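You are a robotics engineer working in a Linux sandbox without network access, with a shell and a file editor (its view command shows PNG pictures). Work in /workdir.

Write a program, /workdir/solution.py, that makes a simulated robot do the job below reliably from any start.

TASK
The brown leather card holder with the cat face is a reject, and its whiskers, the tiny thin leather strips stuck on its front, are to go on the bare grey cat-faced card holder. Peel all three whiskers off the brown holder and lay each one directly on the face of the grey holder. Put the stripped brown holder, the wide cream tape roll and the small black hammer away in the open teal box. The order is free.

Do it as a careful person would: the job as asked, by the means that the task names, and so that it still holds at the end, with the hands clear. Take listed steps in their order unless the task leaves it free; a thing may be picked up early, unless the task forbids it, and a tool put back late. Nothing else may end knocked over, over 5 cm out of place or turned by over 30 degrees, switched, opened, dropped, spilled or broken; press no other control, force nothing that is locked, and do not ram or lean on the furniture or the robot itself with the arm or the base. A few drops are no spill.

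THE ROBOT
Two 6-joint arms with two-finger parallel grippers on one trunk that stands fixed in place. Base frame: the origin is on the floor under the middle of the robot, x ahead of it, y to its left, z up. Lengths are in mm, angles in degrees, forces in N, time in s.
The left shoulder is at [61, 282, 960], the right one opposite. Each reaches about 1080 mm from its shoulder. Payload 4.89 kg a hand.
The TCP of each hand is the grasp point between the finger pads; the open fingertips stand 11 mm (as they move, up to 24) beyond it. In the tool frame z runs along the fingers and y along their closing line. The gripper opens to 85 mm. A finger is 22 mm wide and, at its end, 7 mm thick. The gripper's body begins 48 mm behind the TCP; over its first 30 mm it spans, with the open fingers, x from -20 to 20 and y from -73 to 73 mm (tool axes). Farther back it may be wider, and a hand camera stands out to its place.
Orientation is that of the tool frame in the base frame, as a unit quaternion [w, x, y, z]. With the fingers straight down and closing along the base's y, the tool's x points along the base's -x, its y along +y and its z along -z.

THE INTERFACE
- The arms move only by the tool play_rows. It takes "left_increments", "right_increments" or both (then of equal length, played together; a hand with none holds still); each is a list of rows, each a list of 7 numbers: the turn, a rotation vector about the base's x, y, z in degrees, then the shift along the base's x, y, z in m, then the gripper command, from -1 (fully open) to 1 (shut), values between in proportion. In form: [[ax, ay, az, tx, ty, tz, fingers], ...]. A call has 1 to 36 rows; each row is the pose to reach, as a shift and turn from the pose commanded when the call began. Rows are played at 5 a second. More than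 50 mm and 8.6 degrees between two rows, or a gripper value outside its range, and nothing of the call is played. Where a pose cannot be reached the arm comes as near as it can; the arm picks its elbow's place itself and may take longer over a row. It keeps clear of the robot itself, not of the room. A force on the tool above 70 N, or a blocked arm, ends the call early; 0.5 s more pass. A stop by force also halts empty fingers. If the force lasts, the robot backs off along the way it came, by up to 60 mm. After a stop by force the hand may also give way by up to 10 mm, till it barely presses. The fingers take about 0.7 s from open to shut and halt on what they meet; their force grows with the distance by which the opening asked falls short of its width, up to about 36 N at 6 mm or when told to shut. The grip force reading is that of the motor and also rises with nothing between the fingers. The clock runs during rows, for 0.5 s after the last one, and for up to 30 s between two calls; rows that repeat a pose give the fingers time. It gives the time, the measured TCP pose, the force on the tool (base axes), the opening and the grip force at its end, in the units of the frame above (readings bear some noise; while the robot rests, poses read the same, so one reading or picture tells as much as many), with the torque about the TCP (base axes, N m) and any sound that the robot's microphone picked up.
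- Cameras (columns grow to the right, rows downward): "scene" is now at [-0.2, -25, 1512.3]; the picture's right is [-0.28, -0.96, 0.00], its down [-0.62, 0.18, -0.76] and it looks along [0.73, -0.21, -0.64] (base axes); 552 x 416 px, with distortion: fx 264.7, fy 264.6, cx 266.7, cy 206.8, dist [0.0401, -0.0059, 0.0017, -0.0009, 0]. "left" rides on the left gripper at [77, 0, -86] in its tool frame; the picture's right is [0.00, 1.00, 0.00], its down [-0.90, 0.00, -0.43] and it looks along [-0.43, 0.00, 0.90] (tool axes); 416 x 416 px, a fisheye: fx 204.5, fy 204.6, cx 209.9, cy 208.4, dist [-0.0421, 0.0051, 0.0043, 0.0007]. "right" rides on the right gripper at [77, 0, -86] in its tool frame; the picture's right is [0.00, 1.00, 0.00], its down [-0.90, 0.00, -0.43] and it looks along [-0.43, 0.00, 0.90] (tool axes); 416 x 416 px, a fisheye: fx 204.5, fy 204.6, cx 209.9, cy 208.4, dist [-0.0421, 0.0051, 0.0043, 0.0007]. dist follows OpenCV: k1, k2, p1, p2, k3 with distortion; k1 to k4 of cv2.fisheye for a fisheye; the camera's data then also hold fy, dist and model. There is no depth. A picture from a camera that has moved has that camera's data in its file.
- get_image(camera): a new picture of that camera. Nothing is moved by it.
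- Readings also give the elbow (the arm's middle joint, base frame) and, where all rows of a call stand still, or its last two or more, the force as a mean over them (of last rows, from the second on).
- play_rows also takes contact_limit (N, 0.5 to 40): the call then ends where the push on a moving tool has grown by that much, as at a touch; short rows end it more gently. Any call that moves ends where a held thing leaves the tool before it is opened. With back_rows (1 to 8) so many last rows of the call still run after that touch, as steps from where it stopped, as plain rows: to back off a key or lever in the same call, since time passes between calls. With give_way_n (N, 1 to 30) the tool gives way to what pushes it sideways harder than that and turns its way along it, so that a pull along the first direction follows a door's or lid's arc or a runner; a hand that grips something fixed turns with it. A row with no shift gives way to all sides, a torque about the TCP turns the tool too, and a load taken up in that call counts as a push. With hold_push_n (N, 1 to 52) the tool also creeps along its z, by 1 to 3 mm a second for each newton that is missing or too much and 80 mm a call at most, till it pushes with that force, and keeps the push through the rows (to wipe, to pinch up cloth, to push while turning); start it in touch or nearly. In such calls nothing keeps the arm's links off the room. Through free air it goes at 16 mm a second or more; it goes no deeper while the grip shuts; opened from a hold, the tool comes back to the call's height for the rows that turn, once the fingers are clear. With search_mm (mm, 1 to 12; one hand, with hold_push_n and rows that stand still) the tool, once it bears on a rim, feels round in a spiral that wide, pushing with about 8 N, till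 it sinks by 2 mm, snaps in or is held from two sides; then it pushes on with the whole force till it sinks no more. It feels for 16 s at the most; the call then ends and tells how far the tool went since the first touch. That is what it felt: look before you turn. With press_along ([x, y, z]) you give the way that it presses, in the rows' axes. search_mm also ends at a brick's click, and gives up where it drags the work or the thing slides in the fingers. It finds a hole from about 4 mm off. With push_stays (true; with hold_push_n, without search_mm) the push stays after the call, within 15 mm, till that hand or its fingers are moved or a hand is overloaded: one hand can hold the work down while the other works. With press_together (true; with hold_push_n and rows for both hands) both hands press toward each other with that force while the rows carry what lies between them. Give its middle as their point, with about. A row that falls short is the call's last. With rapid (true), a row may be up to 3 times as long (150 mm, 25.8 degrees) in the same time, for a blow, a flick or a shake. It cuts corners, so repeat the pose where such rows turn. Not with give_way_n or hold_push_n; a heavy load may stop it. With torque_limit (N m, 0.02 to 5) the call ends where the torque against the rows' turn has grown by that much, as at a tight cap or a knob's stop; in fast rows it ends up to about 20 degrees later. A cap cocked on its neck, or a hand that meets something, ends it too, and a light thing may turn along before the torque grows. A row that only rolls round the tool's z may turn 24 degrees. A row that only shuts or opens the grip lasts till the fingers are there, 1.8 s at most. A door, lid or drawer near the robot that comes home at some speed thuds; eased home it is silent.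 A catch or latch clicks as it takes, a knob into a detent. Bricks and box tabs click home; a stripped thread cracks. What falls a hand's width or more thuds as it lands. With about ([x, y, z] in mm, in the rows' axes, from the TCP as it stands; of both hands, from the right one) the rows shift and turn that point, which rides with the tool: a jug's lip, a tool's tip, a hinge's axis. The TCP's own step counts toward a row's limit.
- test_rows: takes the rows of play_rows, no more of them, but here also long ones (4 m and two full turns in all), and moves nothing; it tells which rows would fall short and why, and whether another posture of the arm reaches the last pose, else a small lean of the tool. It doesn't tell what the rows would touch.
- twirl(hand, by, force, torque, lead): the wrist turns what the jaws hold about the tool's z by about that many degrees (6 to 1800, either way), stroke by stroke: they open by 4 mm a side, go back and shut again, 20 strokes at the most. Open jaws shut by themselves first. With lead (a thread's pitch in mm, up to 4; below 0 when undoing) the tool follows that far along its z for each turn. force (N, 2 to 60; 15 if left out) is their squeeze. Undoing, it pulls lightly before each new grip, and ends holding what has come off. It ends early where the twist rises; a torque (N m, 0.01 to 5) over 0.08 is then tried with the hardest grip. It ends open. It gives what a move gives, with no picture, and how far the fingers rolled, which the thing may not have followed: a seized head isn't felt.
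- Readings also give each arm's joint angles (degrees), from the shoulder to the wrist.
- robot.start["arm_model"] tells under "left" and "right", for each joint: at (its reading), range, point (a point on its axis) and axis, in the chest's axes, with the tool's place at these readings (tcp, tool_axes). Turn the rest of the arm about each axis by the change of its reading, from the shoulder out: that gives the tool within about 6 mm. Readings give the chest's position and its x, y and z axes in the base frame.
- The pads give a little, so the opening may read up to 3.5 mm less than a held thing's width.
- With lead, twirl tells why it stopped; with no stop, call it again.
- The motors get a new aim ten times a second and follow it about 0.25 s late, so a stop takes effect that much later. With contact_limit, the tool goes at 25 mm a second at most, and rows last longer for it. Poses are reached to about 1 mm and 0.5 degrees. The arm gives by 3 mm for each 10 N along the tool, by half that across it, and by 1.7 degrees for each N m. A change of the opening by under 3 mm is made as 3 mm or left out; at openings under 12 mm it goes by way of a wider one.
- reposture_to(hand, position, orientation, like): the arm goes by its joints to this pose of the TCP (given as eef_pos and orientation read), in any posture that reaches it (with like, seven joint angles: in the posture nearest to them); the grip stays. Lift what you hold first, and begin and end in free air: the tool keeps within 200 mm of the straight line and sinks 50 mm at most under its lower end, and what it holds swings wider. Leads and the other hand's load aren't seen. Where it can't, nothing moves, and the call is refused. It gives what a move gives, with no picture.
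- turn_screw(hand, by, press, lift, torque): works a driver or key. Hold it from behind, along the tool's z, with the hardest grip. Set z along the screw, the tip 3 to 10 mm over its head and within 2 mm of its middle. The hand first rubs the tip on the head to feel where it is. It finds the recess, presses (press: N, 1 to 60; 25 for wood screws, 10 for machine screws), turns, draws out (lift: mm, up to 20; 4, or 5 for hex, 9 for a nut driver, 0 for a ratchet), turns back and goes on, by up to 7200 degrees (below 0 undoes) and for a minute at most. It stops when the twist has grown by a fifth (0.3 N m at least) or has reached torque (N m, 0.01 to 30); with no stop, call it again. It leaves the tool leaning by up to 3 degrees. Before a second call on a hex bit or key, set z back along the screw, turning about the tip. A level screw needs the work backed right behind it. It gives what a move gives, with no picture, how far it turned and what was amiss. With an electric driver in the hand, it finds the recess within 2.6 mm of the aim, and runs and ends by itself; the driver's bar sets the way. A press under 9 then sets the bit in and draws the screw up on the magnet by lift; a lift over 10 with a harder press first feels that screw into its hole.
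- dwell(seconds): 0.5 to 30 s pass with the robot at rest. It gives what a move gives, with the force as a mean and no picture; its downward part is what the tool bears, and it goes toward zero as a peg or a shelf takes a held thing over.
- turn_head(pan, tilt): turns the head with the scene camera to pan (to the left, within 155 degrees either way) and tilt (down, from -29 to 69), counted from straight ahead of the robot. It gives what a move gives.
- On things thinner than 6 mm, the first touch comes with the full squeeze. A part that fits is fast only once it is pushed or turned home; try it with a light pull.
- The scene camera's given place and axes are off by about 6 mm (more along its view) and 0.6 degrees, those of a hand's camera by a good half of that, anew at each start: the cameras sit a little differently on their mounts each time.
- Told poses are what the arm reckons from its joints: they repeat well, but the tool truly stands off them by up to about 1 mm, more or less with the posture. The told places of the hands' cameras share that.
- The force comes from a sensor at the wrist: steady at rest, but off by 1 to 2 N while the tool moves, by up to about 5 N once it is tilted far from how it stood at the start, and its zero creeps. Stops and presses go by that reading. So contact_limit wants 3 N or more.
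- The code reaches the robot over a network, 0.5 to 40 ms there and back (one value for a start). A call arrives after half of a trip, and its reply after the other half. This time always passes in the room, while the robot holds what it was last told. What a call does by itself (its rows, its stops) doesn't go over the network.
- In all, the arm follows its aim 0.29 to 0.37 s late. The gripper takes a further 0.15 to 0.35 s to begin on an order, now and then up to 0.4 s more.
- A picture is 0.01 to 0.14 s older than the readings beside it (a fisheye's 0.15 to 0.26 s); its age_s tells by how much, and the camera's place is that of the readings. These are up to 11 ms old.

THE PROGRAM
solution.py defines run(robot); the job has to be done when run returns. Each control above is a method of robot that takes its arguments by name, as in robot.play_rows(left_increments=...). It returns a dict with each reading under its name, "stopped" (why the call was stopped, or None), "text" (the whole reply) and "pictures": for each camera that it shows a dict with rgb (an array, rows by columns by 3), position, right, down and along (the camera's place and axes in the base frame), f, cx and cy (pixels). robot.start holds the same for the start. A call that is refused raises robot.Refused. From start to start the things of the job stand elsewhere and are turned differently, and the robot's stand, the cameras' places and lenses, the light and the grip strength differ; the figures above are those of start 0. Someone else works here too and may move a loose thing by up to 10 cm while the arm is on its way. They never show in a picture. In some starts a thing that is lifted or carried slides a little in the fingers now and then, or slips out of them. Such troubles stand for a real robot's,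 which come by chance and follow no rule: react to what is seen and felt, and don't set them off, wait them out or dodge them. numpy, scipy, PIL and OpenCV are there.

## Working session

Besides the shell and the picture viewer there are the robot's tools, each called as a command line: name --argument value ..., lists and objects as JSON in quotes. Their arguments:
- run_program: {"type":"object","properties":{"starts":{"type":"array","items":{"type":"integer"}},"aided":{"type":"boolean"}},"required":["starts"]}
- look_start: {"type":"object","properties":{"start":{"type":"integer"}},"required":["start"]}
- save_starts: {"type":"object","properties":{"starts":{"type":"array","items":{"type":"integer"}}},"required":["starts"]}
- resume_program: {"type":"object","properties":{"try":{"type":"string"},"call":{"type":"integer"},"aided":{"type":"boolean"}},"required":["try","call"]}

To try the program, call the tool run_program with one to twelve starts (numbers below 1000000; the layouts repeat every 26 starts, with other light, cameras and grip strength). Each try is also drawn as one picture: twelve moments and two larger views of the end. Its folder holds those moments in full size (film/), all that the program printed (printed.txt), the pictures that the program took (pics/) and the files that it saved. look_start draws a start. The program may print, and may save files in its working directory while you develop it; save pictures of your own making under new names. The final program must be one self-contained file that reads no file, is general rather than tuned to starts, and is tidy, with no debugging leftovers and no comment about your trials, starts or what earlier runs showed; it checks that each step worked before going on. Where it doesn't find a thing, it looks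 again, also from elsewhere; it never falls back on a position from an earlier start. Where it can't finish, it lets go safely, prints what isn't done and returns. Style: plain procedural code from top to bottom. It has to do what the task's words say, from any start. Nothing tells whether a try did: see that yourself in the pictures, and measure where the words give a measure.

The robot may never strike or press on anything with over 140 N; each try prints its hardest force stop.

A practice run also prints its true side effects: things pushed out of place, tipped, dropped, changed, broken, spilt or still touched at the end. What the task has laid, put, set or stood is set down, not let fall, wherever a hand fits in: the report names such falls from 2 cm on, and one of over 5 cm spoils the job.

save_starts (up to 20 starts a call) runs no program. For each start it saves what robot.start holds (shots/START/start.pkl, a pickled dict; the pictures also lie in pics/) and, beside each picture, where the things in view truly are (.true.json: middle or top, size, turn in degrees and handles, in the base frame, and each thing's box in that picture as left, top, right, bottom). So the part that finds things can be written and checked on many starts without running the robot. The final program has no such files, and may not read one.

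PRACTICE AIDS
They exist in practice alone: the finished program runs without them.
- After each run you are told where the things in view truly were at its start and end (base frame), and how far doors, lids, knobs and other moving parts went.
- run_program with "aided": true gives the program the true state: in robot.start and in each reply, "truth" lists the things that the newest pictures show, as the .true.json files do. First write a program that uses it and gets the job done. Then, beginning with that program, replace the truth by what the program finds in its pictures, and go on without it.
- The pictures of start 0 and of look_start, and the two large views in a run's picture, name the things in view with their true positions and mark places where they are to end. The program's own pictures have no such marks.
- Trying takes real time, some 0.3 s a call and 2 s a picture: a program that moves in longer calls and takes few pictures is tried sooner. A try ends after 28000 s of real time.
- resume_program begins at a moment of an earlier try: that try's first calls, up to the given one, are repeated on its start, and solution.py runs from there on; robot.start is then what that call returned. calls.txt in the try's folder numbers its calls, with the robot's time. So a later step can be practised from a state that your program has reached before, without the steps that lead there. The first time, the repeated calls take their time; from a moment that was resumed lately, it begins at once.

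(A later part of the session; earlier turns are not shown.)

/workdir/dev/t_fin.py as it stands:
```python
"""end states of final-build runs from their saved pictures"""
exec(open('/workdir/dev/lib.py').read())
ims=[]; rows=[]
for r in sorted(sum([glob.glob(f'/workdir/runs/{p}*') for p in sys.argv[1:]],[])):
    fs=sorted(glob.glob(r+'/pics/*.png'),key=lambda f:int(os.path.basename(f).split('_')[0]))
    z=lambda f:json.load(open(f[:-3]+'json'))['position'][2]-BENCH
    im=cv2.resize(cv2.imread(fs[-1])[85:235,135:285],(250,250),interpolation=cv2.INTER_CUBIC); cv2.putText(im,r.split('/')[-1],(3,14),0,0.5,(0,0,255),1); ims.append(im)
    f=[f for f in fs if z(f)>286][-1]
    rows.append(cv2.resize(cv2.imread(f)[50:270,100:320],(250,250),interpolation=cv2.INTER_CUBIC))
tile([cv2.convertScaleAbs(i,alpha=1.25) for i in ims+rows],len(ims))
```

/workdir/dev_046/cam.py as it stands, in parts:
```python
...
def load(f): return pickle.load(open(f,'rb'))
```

View /workdir/v.png

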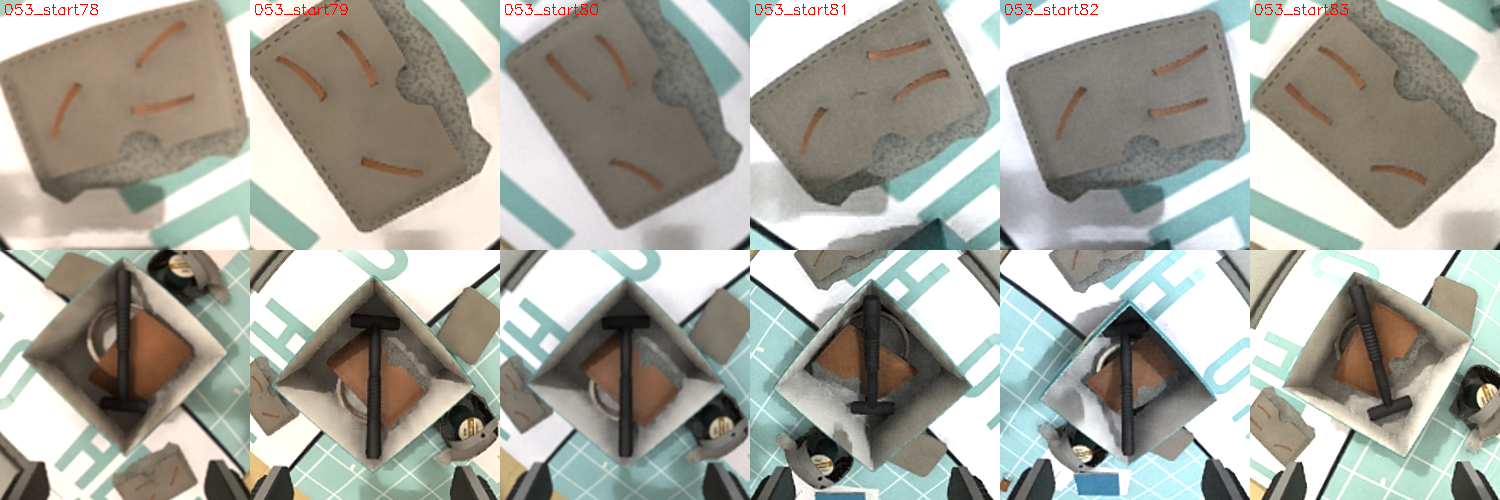

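```bash
cd /workdir; python3 - <<'E'
import glob,cv2,numpy as np,os
r='runs/053_start78'
T={int(l.split()[0]):l.split()[1] for l in open(r+'/calls.txt') if l.split()[0].isdigit()}
fs=sorted(glob.glob(r+'/pics/*.png'),key=lambda f:int(os.path.basename(f).split('_')[0]))[-20:-2]
ims=[]
for f in fs:
    n=int(os.path.basename(f).split('_')[0]); im=cv2.resize(cv2.imread(f)[30:330,58:358],(250,250)); cv2.putText(im,'%d %s'%(n,T.get(n)),(3,16),0,0.55,(0,0,255),2); ims.append(im)
cv2.imwrite('v.png',np.vstack([np.hstack(ims[i:i+6]) for i in range(0,18,6)]))
E
```

```text
(no output)
```

View /workdir/v.png

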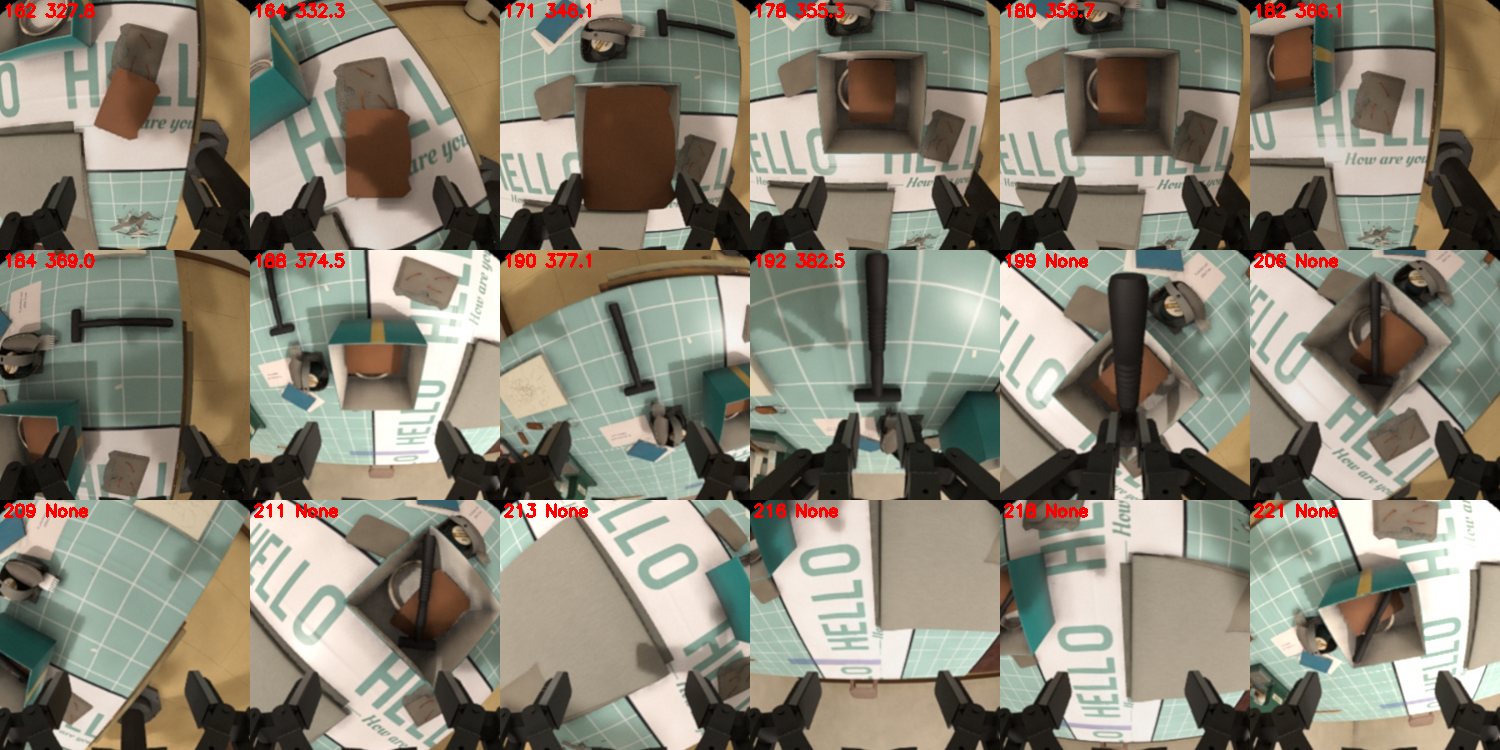

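run_program --starts '[85,86,87,88,89,91]'

```text
start 85: the program ran to its end; ended at 276 s after 130 calls; force stops 0; side effects: none; picture: runs/054_start85/film.png
truly, at the start (base frame, mm): cat card holder middle [720.0, -155.0, 753.0], turned -59.0 degrees; brown cat holder middle [609.0, -27.0, 753.0], turned -45.0 degrees; double-sided tape roll middle [773.0, 2.0, 762.0], turned -45.0 degrees; small hammer middle [877.0, -358.0, 758.0], turned -94.0 degrees; leather offcut middle [498.0, 97.0, 752.0], turned -45.0 degrees; leather offcut middle [483.0, 95.0, 752.0], turned -45.0 degrees; leather offcut middle [457.0, 139.0, 751.0], turned -45.0 degrees; leather offcut middle [487.0, 79.0, 752.0], turned -45.0 degrees; leather offcut middle [445.0, 103.0, 751.0], turned -45.0 degrees; leather offcut middle [463.0, 82.0, 750.0], turned -45.0 degrees; tape liner scrap middle [425.0, 119.0, 752.0], turned -45.0 degrees; leather offcut middle [424.0, 130.0, 751.0], turned -45.0 degrees; thread wisp middle [424.0, 110.0, 750.0], turned -45.0 degrees; folded leather liner sheet middle [684.0, 237.0, 759.0], its own corners [[446.0, 263.0, 758.0], [448.0, 259.0, 757.0], [664.0, 475.0, 757.0], [661.0, 478.0, 759.0]], 52% lying open; folded faux leather middle [697.0, 232.0, 758.0], its own corners [[565.0, 152.0, 761.0], [447.0, 258.0, 754.0], [664.0, 475.0, 755.0], [661.0, 478.0, 761.0]], 59% lying open; faux leather sheet middle [695.0, 236.0, 753.0], its own corners [[462.0, 267.0, 753.0], [722.0, -5.0, 753.0], [928.0, 211.0, 753.0], [667.0, 472.0, 753.0]], 100% lying open
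truly, at the end (base frame, mm): cat card holder middle [721.0, -155.0, 753.0], turned -59.0 degrees; brown cat holder middle [886.0, -119.0, 787.0], turned -42.0 degrees; double-sided tape roll middle [873.0, -143.0, 763.0], turned -15.0 degrees; small hammer middle [872.0, -125.0, 801.0], turned -90.0 degrees
truly, parts that move: table drawer slides from 0 (shut) to 280 (open) mm: 0 at the start, 0 to 0 on the way, 0 at the end

start 86: the program ran to its end; ended at 283 s after 130 calls; force stops 0; side effects: none; picture: runs/054_start86/film.png
truly, at the start (base frame, mm): cat card holder middle [650.0, -84.0, 753.0], turned -59.0 degrees; brown cat holder middle [538.0, 43.0, 753.0], turned -45.0 degrees; double-sided tape roll middle [703.0, 72.0, 762.0], turned -45.0 degrees; small hammer middle [823.0, -310.0, 758.0], turned -135.0 degrees; leather offcut middle [428.0, 167.0, 752.0], turned -45.0 degrees; leather offcut middle [412.0, 166.0, 752.0], turned -45.0 degrees; folded leather liner sheet middle [614.0, 307.0, 759.0], its own corners [[375.0, 333.0, 758.0], [377.0, 330.0, 757.0], [593.0, 545.0, 757.0], [591.0, 548.0, 759.0]], 52% lying open; leather offcut middle [416.0, 150.0, 752.0], turned -45.0 degrees; folded faux leather middle [626.0, 302.0, 758.0], its own corners [[494.0, 222.0, 761.0], [376.0, 328.0, 754.0], [593.0, 545.0, 755.0], [590.0, 548.0, 761.0]], 59% lying open; leather offcut middle [386.0, 209.0, 751.0], turned -45.0 degrees; faux leather sheet middle [624.0, 307.0, 753.0], its own corners [[391.0, 338.0, 753.0], [651.0, 65.0, 753.0], [858.0, 281.0, 753.0], [596.0, 542.0, 753.0]], 100% lying open; leather offcut middle [392.0, 152.0, 750.0], turned -45.0 degrees; faux leather sheet middle [625.0, 305.0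, 751.0], its own corners [[392.0, 338.0, 751.0], [651.0, 61.0, 751.0], [859.0, 279.0, 751.0], [596.0, 542.0, 751.0]], 100% lying open; leather offcut middle [375.0, 174.0, 751.0], turned -45.0 degrees; thread wisp middle [353.0, 181.0, 750.0], turned -45.0 degrees; tape liner scrap middle [355.0, 190.0, 752.0], turned -45.0 degrees
truly, at the end (base frame, mm): cat card holder middle [650.0, -84.0, 753.0], turned -59.0 degrees; brown cat holder middle [810.0, -48.0, 787.0], turned -42.0 degrees; double-sided tape roll middle [803.0, -73.0, 763.0], turned 17.0 degrees; small hammer middle [802.0, -56.0, 801.0], turned -90.0 degrees; folded leather liner sheet middle [614.0, 307.0, 758.0], its own corners [[375.0, 333.0, 758.0], [377.0, 330.0, 757.0], [593.0, 545.0, 757.0], [591.0, 548.0, 759.0]], 52% lying open; folded faux leather middle [626.0, 302.0, 758.0], its own corners [[494.0, 222.0, 761.0], [376.0, 328.0, 754.0], [593.0, 545.0, 755.0], [590.0, 548.0, 761.0]], 59% lying open
truly, parts that move: table drawer slides from 0 (shut) to 280 (open) mm: 0 at the start, 0 to 0 on the way, 0 at the end

start 87: the program ran to its end; ended at 322 s after 159 calls; force stops 0; side effects: none; picture: runs/054_start87/film.png
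truly, at the start (base frame, mm): cat card holder middle [650.0, -84.0, 753.0], turned -59.0 degrees; brown cat holder middle [538.0, 43.0, 753.0], turned -45.0 degrees; double-sided tape roll middle [703.0, 72.0, 762.0], turned -45.0 degrees; small hammer middle [819.0, -269.0, 758.0], turned -147.0 degrees; leather offcut middle [428.0, 167.0, 752.0], turned -45.0 degrees; leather offcut middle [431.0, 178.0, 751.0], turned -45.0 degrees; leather offcut middle [416.0, 150.0, 752.0], turned -45.0 degrees; leather offcut middle [412.0, 166.0, 752.0], turned -45.0 degrees; leather offcut middle [392.0, 152.0, 750.0], turned -45.0 degrees; folded leather liner sheet middle [614.0, 307.0, 759.0], its own corners [[375.0, 333.0, 758.0], [377.0, 330.0, 757.0], [593.0, 545.0, 757.0], [591.0, 548.0, 759.0]], 52% lying open; folded faux leather middle [626.0, 302.0, 758.0], its own corners [[494.0, 222.0, 761.0], [376.0, 328.0, 754.0], [593.0, 545.0, 755.0], [590.0, 548.0, 761.0]], 59% lying open; leather offcut middle [386.0, 209.0, 751.0], turned -45.0 degrees; leather offcut middle [375.0, 174.0, 751.0], turned -45.0 degrees; leather sliver middle [378.0, 117.0, 750.0], turned -45.0 degrees; faux leather sheet middle [624.0, 307.0, 753.0], its own corners [[391.0, 338.0, 753.0], [651.0, 65.0, 753.0], [858.0, 281.0, 753.0], [596.0, 542.0, 753.0]], 100% lying open; faux leather sheet middle [625.0, 305.0, 751.0], its own corners [[392.0, 338.0, 751.0], [651.0, 61.0, 751.0], [859.0, 279.0, 751.0], [596.0, 542.0, 751.0]], 100% lying open
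truly, at the end (base frame, mm): cat card holder middle [650.0, -84.0, 753.0], turned -59.0 degrees; brown cat holder middle [783.0, -62.0, 781.0], turned -46.0 degrees; double-sided tape roll middle [805.0, -70.0, 763.0], turned 22.0 degrees; small hammer middle [802.0, -56.0, 797.0], turned -91.0 degrees; folded leather liner sheet middle [614.0, 307.0, 758.0], its own corners [[375.0, 333.0, 758.0], [377.0, 330.0, 757.0], [593.0, 545.0, 757.0], [591.0, 548.0, 759.0]], 52% lying open; folded faux leather middle [626.0, 302.0, 758.0], its own corners [[494.0, 222.0, 761.0], [376.0, 328.0, 754.0], [593.0, 545.0, 755.0], [590.0, 548.0, 761.0]], 59% lying open
truly, parts that move: table drawer slides from 0 (shut) to 280 (open) mm: 0 at the start, 0 to 0 on the way, 0 at the end; rivet press ram slides from 0 (shut) to 26 (open) mm: -0 at the start, -0 to -0 on the way, -0 at the end
Backing off: the brown holder did not get down into the box
Backing off: the hammer is not between the fingers

start 88: the program ran to its end; ended at 309 s after 145 calls; force stops 0; side effects: none; picture: runs/054_start88/film.png
truly, at the start (base frame, mm): cat card holder middle [650.0, 57.0, 753.0], turned -59.0 degrees; brown cat holder middle [538.0, 185.0, 753.0], turned -45.0 degrees; double-sided tape roll middle [703.0, 214.0, 762.0], turned -45.0 degrees; small hammer middle [802.0, -140.0, 758.0], turned -144.0 degrees; folded leather liner sheet middle [614.0, 449.0, 759.0], its own corners [[375.0, 475.0, 758.0], [377.0, 471.0, 757.0], [593.0, 687.0, 757.0], [591.0, 689.0, 759.0]], 52% lying open; folded faux leather middle [626.0, 444.0, 758.0], its own corners [[494.0, 364.0, 761.0], [376.0, 470.0, 754.0], [593.0, 687.0, 755.0], [590.0, 689.0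, 761.0]], 59% lying open; leather offcut middle [428.0, 309.0, 752.0], turned -45.0 degrees; faux leather sheet middle [624.0, 448.0, 753.0], its own corners [[391.0, 479.0, 753.0], [651.0, 207.0, 753.0], [858.0, 422.0, 753.0], [596.0, 684.0, 753.0]], 100% lying open; faux leather sheet middle [625.0, 447.0, 751.0], its own corners [[392.0, 480.0, 751.0], [651.0, 203.0, 751.0], [859.0, 420.0, 751.0], [596.0, 684.0, 751.0]], 100% lying open; leather offcut middle [416.0, 291.0, 752.0], turned -45.0 degrees; leather offcut middle [412.0, 307.0, 752.0], turned -45.0 degrees; leather offcut middle [392.0, 294.0, 750.0], turned -45.0 degrees; leather offcut middle [386.0, 351.0, 751.0], turned -45.0 degrees; leather offcut middle [375.0, 315.0, 751.0], turned -45.0 degrees; thread wisp middle [353.0, 322.0, 750.0], turned -45.0 degrees; tape liner scrap middle [355.0, 331.0, 752.0], turned -45.0 degrees
truly, at the end (base frame, mm): crooked brown whisker middle [652.0, 28.0, 756.0], turned -30.0 degrees; cat card holder middle [650.0, 57.0, 753.0], turned -59.0 degrees; brown whisker middle [636.0, 81.0, 756.0], turned -59.0 degrees; brown whisker middle [619.0, 71.0, 756.0], turned 121.0 degrees; brown cat holder middle [793.0, 101.0, 782.0], turned -159.0 degrees; double-sided tape roll middle [802.0, 69.0, 763.0], turned -165.0 degrees; small hammer middle [801.0, 85.0, 799.0], turned -89.0 degrees; folded leather liner sheet middle [614.0, 449.0, 758.0], its own corners [[375.0, 475.0, 758.0], [377.0, 471.0, 757.0], [593.0, 687.0, 757.0], [591.0, 689.0, 759.0]], 52% lying open; folded faux leather middle [626.0, 444.0, 758.0], its own corners [[494.0, 364.0, 761.0], [376.0, 470.0, 754.0], [593.0, 687.0, 755.0], [590.0, 689.0, 761.0]], 59% lying open; faux leather sheet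 middle [624.0, 448.0, 753.0], its own corners [[391.0, 479.0, 753.0], [651.0, 207.0, 753.0], [858.0, 422.0, 753.0], [596.0, 684.0, 753.0]], 100% lying open; faux leather sheet middle [625.0, 447.0, 751.0], its own corners [[392.0, 480.0, 751.0], [651.0, 203.0, 751.0], [859.0, 420.0, 751.0], [596.0, 684.0, 751.0]], 100% lying open
truly, parts that move: table drawer slides from 0 (shut) to 280 (open) mm: 0 at the start, 0 to 0 on the way, 0 at the end

start 89: the program ran to its end; ended at 326 s after 154 calls; force stops 0; side effects: none; picture: runs/054_start89/film.png
truly, at the start (base frame, mm): cat card holder middle [756.0, -48.0, 753.0], turned -59.0 degrees; brown cat holder middle [644.0, 79.0, 753.0], turned -45.0 degrees; double-sided tape roll middle [809.0, 108.0, 762.0], turned -45.0 degrees; small hammer middle [963.0, -214.0, 758.0], turned -67.0 degrees; leather offcut middle [534.0, 203.0, 752.0], turned -45.0 degrees; leather offcut middle [492.0, 245.0, 751.0], turned -45.0 degrees; leather offcut middle [518.0, 201.0, 752.0], turned -45.0 degrees; leather offcut middle [522.0, 185.0, 752.0], turned -45.0 degrees; folded leather liner sheet middle [719.0, 343.0, 759.0], its own corners [[481.0, 369.0, 758.0], [483.0, 365.0, 757.0], [699.0, 581.0, 757.0], [696.0, 584.0, 759.0]], 52% lying open; leather offcut middle [481.0, 209.0, 751.0], turned -45.0 degrees; leather offcut middle [459.0, 236.0, 751.0], turned -45.0 degrees; leather offcut middle [498.0, 188.0, 750.0], turned -45.0 degrees; tape liner scrap middle [461.0, 225.0, 752.0], turned -45.0 degrees; thread wisp middle [459.0, 216.0, 750.0], turned -45.0 degrees; folded faux leather middle [732.0, 338.0, 758.0], its own corners [[600.0, 258.0, 761.0], [482.0, 364.0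, 754.0], [699.0, 581.0, 755.0], [696.0, 584.0, 761.0]], 59% lying open; faux leather sheet middle [730.0, 342.0, 753.0], its own corners [[497.0, 373.0, 753.0], [757.0, 101.0, 753.0], [964.0, 317.0, 753.0], [702.0, 578.0, 753.0]], 100% lying open
truly, at the end (base frame, mm): cat card holder middle [756.0, -48.0, 753.0], turned -59.0 degrees; brown cat holder middle [912.0, 1.0, 788.0], turned -114.0 degrees; gift box top [910.0, -10.0, 754.0], turned -45.0 degrees; double-sided tape roll middle [936.0, -11.0, 763.0], turned -32.0 degrees; small hammer middle [920.0, -10.0, 800.0], turned 0.0 degrees
truly, parts that move: table drawer slides from 0 (shut) to 280 (open) mm: 0 at the start, 0 to 0 on the way, 0 at the end

start 91: the program ran to its end; ended at 349 s after 162 calls; force stops 0; side effects: none; picture: runs/054_start91/film.png
truly, at the start (base frame, mm): cat card holder middle [685.0, 22.0, 753.0], turned -59.0 degrees; brown cat holder middle [574.0, 150.0, 753.0], turned -45.0 degrees; double-sided tape roll middle [738.0, 178.0, 762.0], turned -45.0 degrees; small hammer middle [876.0, -165.0, 758.0], turned 19.0 degrees; folded leather liner sheet middle [649.0, 413.0, 759.0], its own corners [[411.0, 439.0, 758.0], [413.0, 436.0, 757.0], [628.0, 651.0, 757.0], [626.0, 654.0, 759.0]], 52% lying open; folded faux leather middle [662.0, 408.0, 758.0], its own corners [[529.0, 328.0, 761.0], [411.0, 434.0, 754.0], [628.0, 651.0, 755.0], [626.0, 654.0, 761.0]], 59% lying open; faux leather sheet middle [659.0, 413.0, 753.0], its own corners [[427.0, 444.0, 753.0], [687.0, 171.0, 753.0], [893.0, 387.0, 753.0], [631.0, 648.0, 753.0]], 100% lying open; faux leather sheet middle [660.0, 411.0, 751.0], its own corners [[427.0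, 444.0, 751.0], [686.0, 167.0, 751.0], [895.0, 385.0, 751.0], [631.0, 648.0, 751.0]], 100% lying open; leather offcut middle [466.0, 284.0, 751.0], turned -45.0 degrees; leather offcut middle [463.0, 274.0, 752.0], turned -45.0 degrees; leather offcut middle [451.0, 256.0, 752.0], turned -45.0 degrees; leather offcut middle [447.0, 272.0, 752.0], turned -45.0 degrees; leather offcut middle [428.0, 258.0, 750.0], turned -45.0 degrees; leather offcut middle [422.0, 315.0, 751.0], turned -45.0 degrees; leather offcut middle [410.0, 280.0, 751.0], turned -45.0 degrees; leather sliver middle [414.0, 223.0, 750.0], turned -45.0 degrees
truly, at the end (base frame, mm): cat card holder middle [686.0, 21.0, 753.0], turned -59.0 degrees; brown cat holder middle [840.0, 71.0, 791.0], turned -42.0 degrees; gift box top [838.0, 59.0, 754.0], turned -45.0 degrees; double-sided tape roll middle [838.0, 85.0, 763.0], turned 12.0 degrees; small hammer middle [838.0, 69.0, 800.0], turned 89.0 degrees; folded leather liner sheet middle [649.0, 413.0, 758.0], its own corners [[411.0, 439.0, 758.0], [413.0, 436.0, 757.0], [628.0, 651.0, 757.0], [626.0, 654.0, 759.0]], 52% lying open; folded faux leather middle [662.0, 408.0, 758.0], its own corners [[529.0, 328.0, 761.0], [411.0, 434.0, 754.0], [628.0, 651.0, 755.0], [626.0, 654.0, 761.0]], 59% lying open; faux leather sheet middle [659.0, 413.0, 753.0], its own corners [[427.0, 444.0, 753.0], [687.0, 171.0, 753.0], [893.0, 387.0, 753.0], [631.0, 648.0, 753.0]], 100% lying open; faux leather sheet middle [660.0, 411.0, 751.0], its own corners [[427.0, 444.0, 751.0], [686.0, 167.0, 751.0], [895.0, 385.0, 751.0], [631.0, 648.0, 751.0]], 100% lying open
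truly, parts that move: table drawer slides from 0 (shut) to 280 (open) mm: 0 at the start, 0 to 0 on the way, 0 at the end
```

```bash
cd /workdir; python3 dev/t_fin.py 054; cp v.png v2.png; cat > dev/t_seq.py <<'E'
import glob,cv2,numpy as np,os,sys
r='/workdir/runs/'+sys.argv[1]; a,b=int(sys.argv[2]),int(sys.argv[3])
fs=sorted(glob.glob(r+'/pics/*.png'),key=lambda f:int(os.path.basename(f).split('_')[0]))[a:b or None]
ims=[]
for f in fs:
    n=int(os.path.basename(f).split('_')[0]); im=cv2.resize(cv2.imread(f)[30:330,58:358],(250,250)); cv2.putText(im,'%d'%n,(3,16),0,0.55,(0,0,255),2); ims.append(im)
while len(ims)%6: ims.append(ims[0]*0)
cv2.imwrite('/workdir/v.png',np.vstack([np.hstack(ims[i:i+6]) for i in range(0,len(ims),6)]))
E
python3 dev/t_seq.py 054_start87 -20 -2
```

```text
(no output)
```

View /workdir/v2.png

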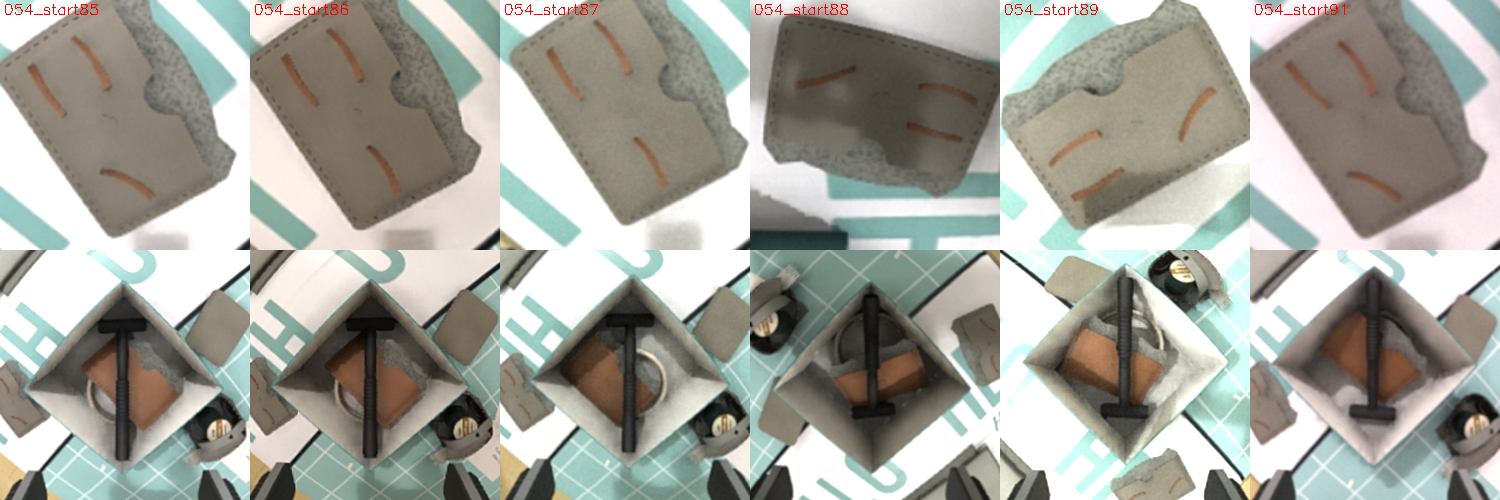

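View /workdir/v.png

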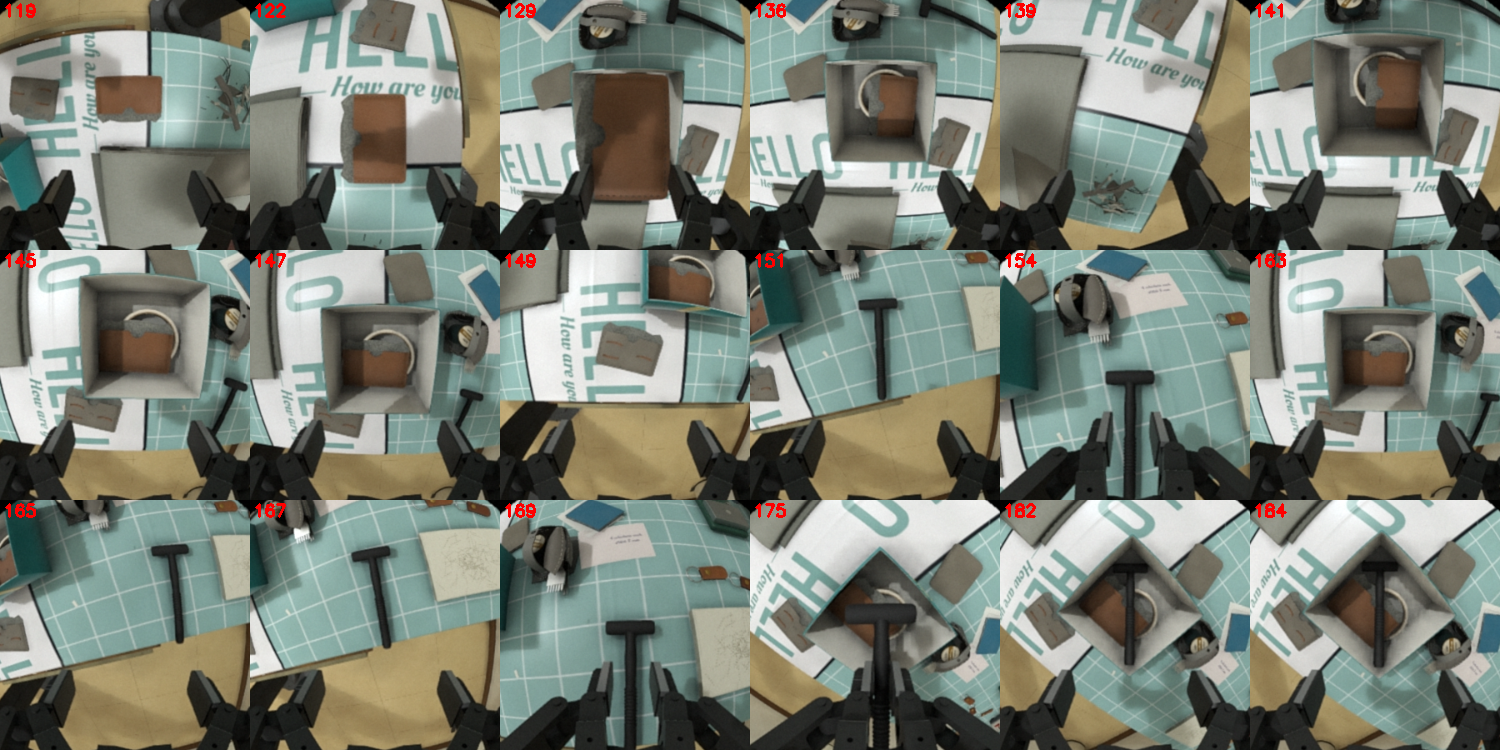

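run_program --starts '[92,93,95,96,97,98]'

```text
start 92: the program ran to its end; ended at 280 s after 130 calls; force stops 0; side effects: none; picture: runs/055_start92/film.png
truly, at the start (base frame, mm): cat card holder middle [614.0, -119.0, 753.0], turned -59.0 degrees; brown cat holder middle [503.0, 8.0, 753.0], turned -45.0 degrees; double-sided tape roll middle [667.0, 37.0, 762.0], turned -45.0 degrees; small hammer middle [804.0, -304.0, 758.0], turned -129.0 degrees; folded leather liner sheet middle [578.0, 272.0, 759.0], its own corners [[340.0, 298.0, 758.0], [342.0, 294.0, 757.0], [558.0, 510.0, 757.0], [555.0, 513.0, 759.0]], 52% lying open; folded faux leather middle [591.0, 267.0, 758.0], its own corners [[459.0, 187.0, 761.0], [341.0, 293.0, 754.0], [558.0, 510.0, 755.0], [555.0, 513.0, 761.0]], 59% lying open; faux leather sheet middle [589.0, 271.0, 753.0], its own corners [[356.0, 302.0, 753.0], [616.0, 30.0, 753.0], [822.0, 245.0, 753.0], [561.0, 507.0, 753.0]], 100% lying open; faux leather sheet middle [589.0, 270.0, 751.0], its own corners [[357.0, 303.0, 751.0], [616.0, 26.0, 751.0], [824.0, 244.0, 751.0], [561.0, 507.0, 751.0]], 100% lying open; leather offcut middle [392.0, 132.0, 752.0], turned -45.0 degrees; leather offcut middle [376.0, 130.0, 752.0], turned -45.0 degrees; leather offcut middle [381.0, 114.0, 752.0], turned -45.0 degrees; leather offcut middle [351.0, 174.0, 751.0], turned -45.0 degrees
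truly, at the end (base frame, mm): cat card holder middle [614.0, -119.0, 753.0], turned -59.0 degrees; brown cat holder middle [779.0, -81.0, 786.0], turned -33.0 degrees; double-sided tape roll middle [767.0, -108.0, 763.0], turned 25.0 degrees; small hammer middle [767.0, -91.0, 801.0], turned -90.0 degrees
truly, parts that move: table drawer slides from 0 (shut) to 280 (open) mm: 0 at the start, 0 to 0 on the way, 0 at the end

start 93: the program ran to its end; ended at 279 s after 130 calls; force stops 0; side effects: none; picture: runs/055_start93/film.png
truly, at the start (base frame, mm): cat card holder middle [720.0, -84.0, 753.0], turned -59.0 degrees; brown cat holder middle [609.0, 44.0, 753.0], turned -45.0 degrees; double-sided tape roll middle [773.0, 72.0, 762.0], turned -45.0 degrees; small hammer middle [891.0, -303.0, 758.0], turned -86.0 degrees; leather offcut middle [498.0, 168.0, 752.0], turned -45.0 degrees; leather offcut middle [482.0, 166.0, 752.0], turned -45.0 degrees; leather offcut middle [487.0, 150.0, 752.0], turned -45.0 degrees; leather offcut middle [457.0, 209.0, 751.0], turned -45.0 degrees; folded leather liner sheet middle [684.0, 308.0, 759.0], its own corners [[446.0, 333.0, 758.0], [448.0, 330.0, 757.0], [664.0, 546.0, 757.0], [661.0, 548.0, 759.0]], 52% lying open; leather offcut middle [463.0, 153.0, 750.0], turned -45.0 degrees; folded faux leather middle [697.0, 303.0, 758.0], its own corners [[565.0, 222.0, 761.0], [447.0, 328.0, 754.0], [664.0, 546.0, 755.0], [661.0, 548.0, 761.0]], 59% lying open; leather offcut middle [445.0, 174.0, 751.0], turned -45.0 degrees; faux leather sheet middle [695.0, 307.0, 753.0], its own corners [[462.0, 338.0, 753.0], [722.0, 66.0, 753.0], [928.0, 281.0, 753.0], [667.0, 543.0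, 753.0]], 100% lying open; thread wisp middle [424.0, 181.0, 750.0], turned -45.0 degrees; tape liner scrap middle [425.0, 190.0, 752.0], turned -45.0 degrees; faux leather sheet middle [695.0, 305.0, 751.0], its own corners [[463.0, 338.0, 751.0], [722.0, 62.0, 751.0], [930.0, 279.0, 751.0], [667.0, 543.0, 751.0]], 100% lying open
truly, at the end (base frame, mm): cat card holder middle [720.0, -84.0, 753.0], turned -59.0 degrees; brown cat holder middle [883.0, -37.0, 776.0], turned -52.0 degrees; double-sided tape roll middle [879.0, -40.0, 763.0], turned -171.0 degrees; small hammer middle [881.0, -48.0, 803.0], turned 2.0 degrees
truly, parts that move: table drawer slides from 0 (shut) to 280 (open) mm: 0 at the start, 0 to 0 on the way, 0 at the end

start 95: the program ran to its end; ended at 350 s after 166 calls; force stops 0; side effects: none; picture: runs/055_start95/film.png
truly, at the start (base frame, mm): cat card holder middle [650.0, 57.0, 753.0], turned -59.0 degrees; brown cat holder middle [538.0, 185.0, 753.0], turned -45.0 degrees; double-sided tape roll middle [703.0, 214.0, 762.0], turned -45.0 degrees; small hammer middle [818.0, -136.0, 758.0], turned -5.0 degrees; folded leather liner sheet middle [614.0, 449.0, 759.0], its own corners [[375.0, 475.0, 758.0], [377.0, 471.0, 757.0], [593.0, 687.0, 757.0], [591.0, 689.0, 759.0]], 52% lying open; folded faux leather middle [626.0, 444.0, 758.0], its own corners [[494.0, 364.0, 761.0], [376.0, 470.0, 754.0], [593.0, 687.0, 755.0], [590.0, 689.0, 761.0]], 59% lying open; faux leather sheet middle [624.0, 448.0, 753.0], its own corners [[391.0, 479.0, 753.0], [651.0, 207.0, 753.0], [858.0, 422.0, 753.0], [596.0, 684.0, 753.0]], 100% lying open; faux leather sheet middle [625.0, 447.0,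 751.0], its own corners [[392.0, 480.0, 751.0], [651.0, 203.0, 751.0], [859.0, 420.0, 751.0], [596.0, 684.0, 751.0]], 100% lying open; leather offcut middle [431.0, 320.0, 751.0], turned -45.0 degrees; leather offcut middle [428.0, 309.0, 752.0], turned -45.0 degrees; leather offcut middle [412.0, 307.0, 752.0], turned -45.0 degrees; leather offcut middle [416.0, 291.0, 752.0], turned -45.0 degrees; leather offcut middle [386.0, 351.0, 751.0], turned -45.0 degrees; leather offcut middle [392.0, 294.0, 750.0], turned -45.0 degrees; leather offcut middle [375.0, 315.0, 751.0], turned -45.0 degrees; tape liner scrap middle [368.0, 320.0, 752.0], turned -44.0 degrees
truly, at the end (base frame, mm): cat card holder middle [650.0, 57.0, 753.0], turned -59.0 degrees; brown cat holder middle [809.0, 89.0, 788.0], turned -134.0 degrees; gift box top [802.0, 95.0, 754.0], turned -45.0 degrees; double-sided tape roll middle [829.0, 95.0, 763.0], turned -72.0 degrees; small hammer middle [812.0, 95.0, 800.0], turned -1.0 degrees; folded leather liner sheet middle [614.0, 449.0, 758.0], its own corners [[375.0, 475.0, 758.0], [377.0, 471.0, 757.0], [593.0, 687.0, 757.0], [591.0, 689.0, 759.0]], 52% lying open; folded faux leather middle [626.0, 444.0, 758.0], its own corners [[494.0, 364.0, 761.0], [376.0, 470.0, 754.0], [593.0, 687.0, 755.0], [590.0, 689.0, 761.0]], 59% lying open; faux leather sheet middle [624.0, 448.0, 753.0], its own corners [[391.0, 479.0, 753.0], [651.0, 207.0, 753.0], [858.0, 422.0, 753.0], [596.0, 684.0, 753.0]], 100% lying open; faux leather sheet middle [625.0, 447.0, 751.0], its own corners [[392.0, 480.0, 751.0], [651.0, 203.0, 751.0], [859.0, 420.0, 751.0], [596.0, 684.0, 751.0]], 100% lying open; leather offcut middle [386.0, 351.0, 751.0], turned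 -45.0 degrees
truly, parts that move: table drawer slides from 0 (shut) to 280 (open) mm: 0 at the start, 0 to 0 on the way, 0 at the end; rivet press ram slides from 0 (shut) to 26 (open) mm: -0 at the start, -0 to -0 on the way, -0 at the end
Backing off: stopped in row 5 (right hand): the held thing left the tool; the commanded pose is now the measured one

start 96: the program ran to its end; ended at 336 s after 159 calls; force stops 0; side effects: none; picture: runs/055_start96/film.png
truly, at the start (base frame, mm): cat card holder middle [685.0, 22.0, 753.0], turned -59.0 degrees; brown cat holder middle [574.0, 150.0, 753.0], turned -45.0 degrees; double-sided tape roll middle [738.0, 178.0, 762.0], turned -45.0 degrees; small hammer middle [891.0, -159.0, 758.0], turned -77.0 degrees; folded leather liner sheet middle [649.0, 413.0, 759.0], its own corners [[411.0, 439.0, 758.0], [413.0, 436.0, 757.0], [628.0, 651.0, 757.0], [626.0, 654.0, 759.0]], 52% lying open; folded faux leather middle [662.0, 408.0, 758.0], its own corners [[529.0, 328.0, 761.0], [411.0, 434.0, 754.0], [628.0, 651.0, 755.0], [626.0, 654.0, 761.0]], 59% lying open; leather offcut middle [463.0, 274.0, 752.0], turned -45.0 degrees; faux leather sheet middle [659.0, 413.0, 753.0], its own corners [[427.0, 444.0, 753.0], [687.0, 171.0, 753.0], [893.0, 387.0, 753.0], [631.0, 648.0, 753.0]], 100% lying open; leather offcut middle [447.0, 272.0, 752.0], turned -45.0 degrees; faux leather sheet middle [660.0, 411.0, 751.0], its own corners [[427.0, 444.0, 751.0], [686.0, 167.0, 751.0], [895.0, 385.0, 751.0], [631.0, 648.0, 751.0]], 100% lying open; leather offcut middle [422.0, 315.0, 751.0], turned -45.0 degrees; leather offcut middle [451.0, 256.0, 752.0], turned -45.0 degrees; leather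 offcut middle [428.0, 258.0, 750.0], turned -45.0 degrees; leather offcut middle [410.0, 280.0, 751.0], turned -45.0 degrees; leather offcut middle [388.0, 307.0, 751.0], turned -45.0 degrees; tape liner scrap middle [390.0, 296.0, 752.0], turned -45.0 degrees
truly, at the end (base frame, mm): crooked brown whisker middle [656.0, 36.0, 756.0], turned -43.0 degrees; cat card holder middle [686.0, 22.0, 753.0], turned -59.0 degrees; brown whisker middle [679.0, 42.0, 756.0], turned -59.0 degrees; brown whisker middle [693.0, -6.0, 756.0], turned 166.0 degrees; brown cat holder middle [840.0, 53.0, 786.0], turned -131.0 degrees; gift box top [838.0, 60.0, 754.0], turned -45.0 degrees; double-sided tape roll middle [863.0, 62.0, 763.0], turned -74.0 degrees; small hammer middle [848.0, 60.0, 801.0], turned -1.0 degrees; folded leather liner sheet middle [649.0, 413.0, 758.0], its own corners [[411.0, 439.0, 758.0], [413.0, 436.0, 757.0], [628.0, 651.0, 757.0], [626.0, 654.0, 759.0]], 52% lying open; folded faux leather middle [662.0, 408.0, 758.0], its own corners [[529.0, 328.0, 761.0], [411.0, 434.0, 754.0], [628.0, 651.0, 755.0], [626.0, 654.0, 761.0]], 59% lying open; faux leather sheet middle [659.0, 413.0, 753.0], its own corners [[427.0, 444.0, 753.0], [687.0, 171.0, 753.0], [893.0, 387.0, 753.0], [631.0, 648.0, 753.0]], 100% lying open; faux leather sheet middle [660.0, 411.0, 751.0], its own corners [[427.0, 444.0, 751.0], [686.0, 167.0, 751.0], [895.0, 385.0, 751.0], [631.0, 648.0, 751.0]], 100% lying open
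truly, parts that move: table drawer slides from 0 (shut) to 280 (open) mm: 0 at the start, 0 to 0 on the way, 0 at the end
Backing off: stopped in row 8 (right hand): the held thing left the tool; the commanded pose is now the measured one

start 97: the program ran to its end; ended at 370 s after 178 calls; force stops 0; side effects: none; picture: runs/055_start97/film.png
truly, at the start (base frame, mm): cat card holder middle [685.0, 93.0, 753.0], turned -59.0 degrees; brown cat holder middle [574.0, 220.0, 753.0], turned -45.0 degrees; double-sided tape roll middle [738.0, 249.0, 762.0], turned -45.0 degrees; small hammer middle [892.0, -108.0, 758.0], turned -122.0 degrees; folded leather liner sheet middle [649.0, 484.0, 759.0], its own corners [[411.0, 510.0, 758.0], [413.0, 506.0, 757.0], [628.0, 722.0, 757.0], [626.0, 725.0, 759.0]], 52% lying open; folded faux leather middle [662.0, 479.0, 758.0], its own corners [[529.0, 399.0, 761.0], [411.0, 505.0, 754.0], [628.0, 722.0, 755.0], [626.0, 725.0, 761.0]], 59% lying open; faux leather sheet middle [659.0, 483.0, 753.0], its own corners [[427.0, 515.0, 753.0], [687.0, 242.0, 753.0], [893.0, 458.0, 753.0], [631.0, 719.0, 753.0]], 100% lying open; faux leather sheet middle [660.0, 482.0, 751.0], its own corners [[427.0, 515.0, 751.0], [686.0, 238.0, 751.0], [895.0, 456.0, 751.0], [631.0, 719.0, 751.0]], 100% lying open; leather offcut middle [463.0, 344.0, 752.0], turned -45.0 degrees; leather offcut middle [422.0, 386.0, 751.0], turned -45.0 degrees; leather offcut middle [447.0, 342.0, 752.0], turned -45.0 degrees; leather offcut middle [451.0, 326.0, 752.0], turned -45.0 degrees; leather offcut middle [410.0, 350.0, 751.0], turned -45.0 degrees; leather offcut middle [388.0, 377.0, 751.0], turned -45.0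 degrees; leather offcut middle [428.0, 329.0, 750.0], turned -45.0 degrees; tape liner scrap middle [390.0, 367.0, 752.0], turned -45.0 degrees
truly, at the end (base frame, mm): cat card holder middle [686.0, 91.0, 753.0], turned -59.0 degrees; brown cat holder middle [853.0, 130.0, 792.0], turned -50.0 degrees; double-sided tape roll middle [864.0, 131.0, 763.0], turned -75.0 degrees; small hammer middle [847.0, 130.0, 799.0], turned 0.0 degrees; folded leather liner sheet middle [649.0, 484.0, 758.0], its own corners [[411.0, 510.0, 758.0], [413.0, 506.0, 757.0], [628.0, 722.0, 757.0], [626.0, 725.0, 759.0]], 52% lying open; folded faux leather middle [662.0, 479.0, 758.0], its own corners [[529.0, 399.0, 761.0], [411.0, 505.0, 754.0], [628.0, 722.0, 755.0], [626.0, 725.0, 761.0]], 59% lying open; faux leather sheet middle [659.0, 483.0, 753.0], its own corners [[427.0, 515.0, 753.0], [687.0, 242.0, 753.0], [893.0, 458.0, 753.0], [631.0, 719.0, 753.0]], 100% lying open; faux leather sheet middle [660.0, 482.0, 751.0], its own corners [[427.0, 515.0, 751.0], [686.0, 238.0, 751.0], [895.0, 456.0, 751.0], [631.0, 719.0, 751.0]], 100% lying open; leather offcut middle [422.0, 386.0, 751.0], turned -45.0 degrees; leather offcut middle [463.0, 344.0, 752.0], turned -45.0 degrees; leather offcut middle [447.0, 342.0, 752.0], turned -45.0 degrees; leather offcut middle [451.0, 326.0, 752.0], turned -45.0 degrees; tape liner scrap middle [390.0, 367.0, 752.0], turned -45.0 degrees; leather offcut middle [410.0, 350.0, 751.0], turned -45.0 degrees; thread wisp middle [389.0, 357.0, 750.0], turned -45.0 degrees; leather offcut middle [428.0, 329.0, 750.0], turned -45.0 degrees
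truly, parts that move: table drawer slides from 0 (shut) to 280 (open) mm: 0 at the start, 0 to 0 on the way, 0 at the end; rivet press ram slides from 0 (shut) to 26 (open) mm: -0 at the start, -0 to -0 on the way, -0 at the end
Backing off: stopped in row 6 (right hand): the held thing left the tool; the commanded pose is now the measured one

start 98: the program ran to its end; ended at 312 s after 146 calls; force stops 0; side effects: none; picture: runs/055_start98/film.png
truly, at the start (base frame, mm): cat card holder middle [827.0, -48.0, 753.0], turned -59.0 degrees; brown cat holder middle [715.0, 79.0, 753.0], turned -45.0 degrees; double-sided tape roll middle [879.0, 108.0, 762.0], turned -45.0 degrees; small hammer middle [1040.0, -285.0, 758.0], turned -157.0 degrees; tape liner scrap middle [531.0, 225.0, 752.0], turned -45.0 degrees; thread wisp middle [530.0, 216.0, 750.0], turned -45.0 degrees; leather offcut middle [551.0, 209.0, 751.0], turned -45.0 degrees; leather offcut middle [563.0, 245.0, 751.0], turned -45.0 degrees; leather offcut middle [569.0, 188.0, 750.0], turned -45.0 degrees; leather offcut middle [589.0, 201.0, 752.0], turned -45.0 degrees; leather offcut middle [593.0, 185.0, 752.0], turned -45.0 degrees; leather offcut middle [604.0, 203.0, 752.0], turned -45.0 degrees
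truly, at the end (base frame, mm): cat card holder middle [826.0, -48.0, 753.0], turned -59.0 degrees; brown cat holder middle [971.0, 0.0, 776.0], turned -124.0 degrees; gift box top [963.0, 4.0, 754.0], turned -134.0 degrees; double-sided tape roll middle [963.0, -14.0, 763.0], turned -30.0 degrees; small hammer middle [971.0, 6.0, 805.0], turned -2.0 degrees
truly, parts that move: table drawer slides from 0 (shut) to 280 (open) mm: 0 at the start, 0 to 0 on the way, 0 at the end
```

```bash
cd /workdir; python3 dev/t_fin.py 055; python3 - <<'E'
import json,glob
for f in glob.glob('/workdir/shots/20/pics/*.true.json'):
    for t in json.load(open(f))['things']:
        if t['name']=='gift box': print(f[-20:],t.get('centre'),t.get('top'),t['yaw'])
E
cp v.png v2.png; python3 dev/t_seq.py 055_start98 0 18
```

```text
(no output)
```

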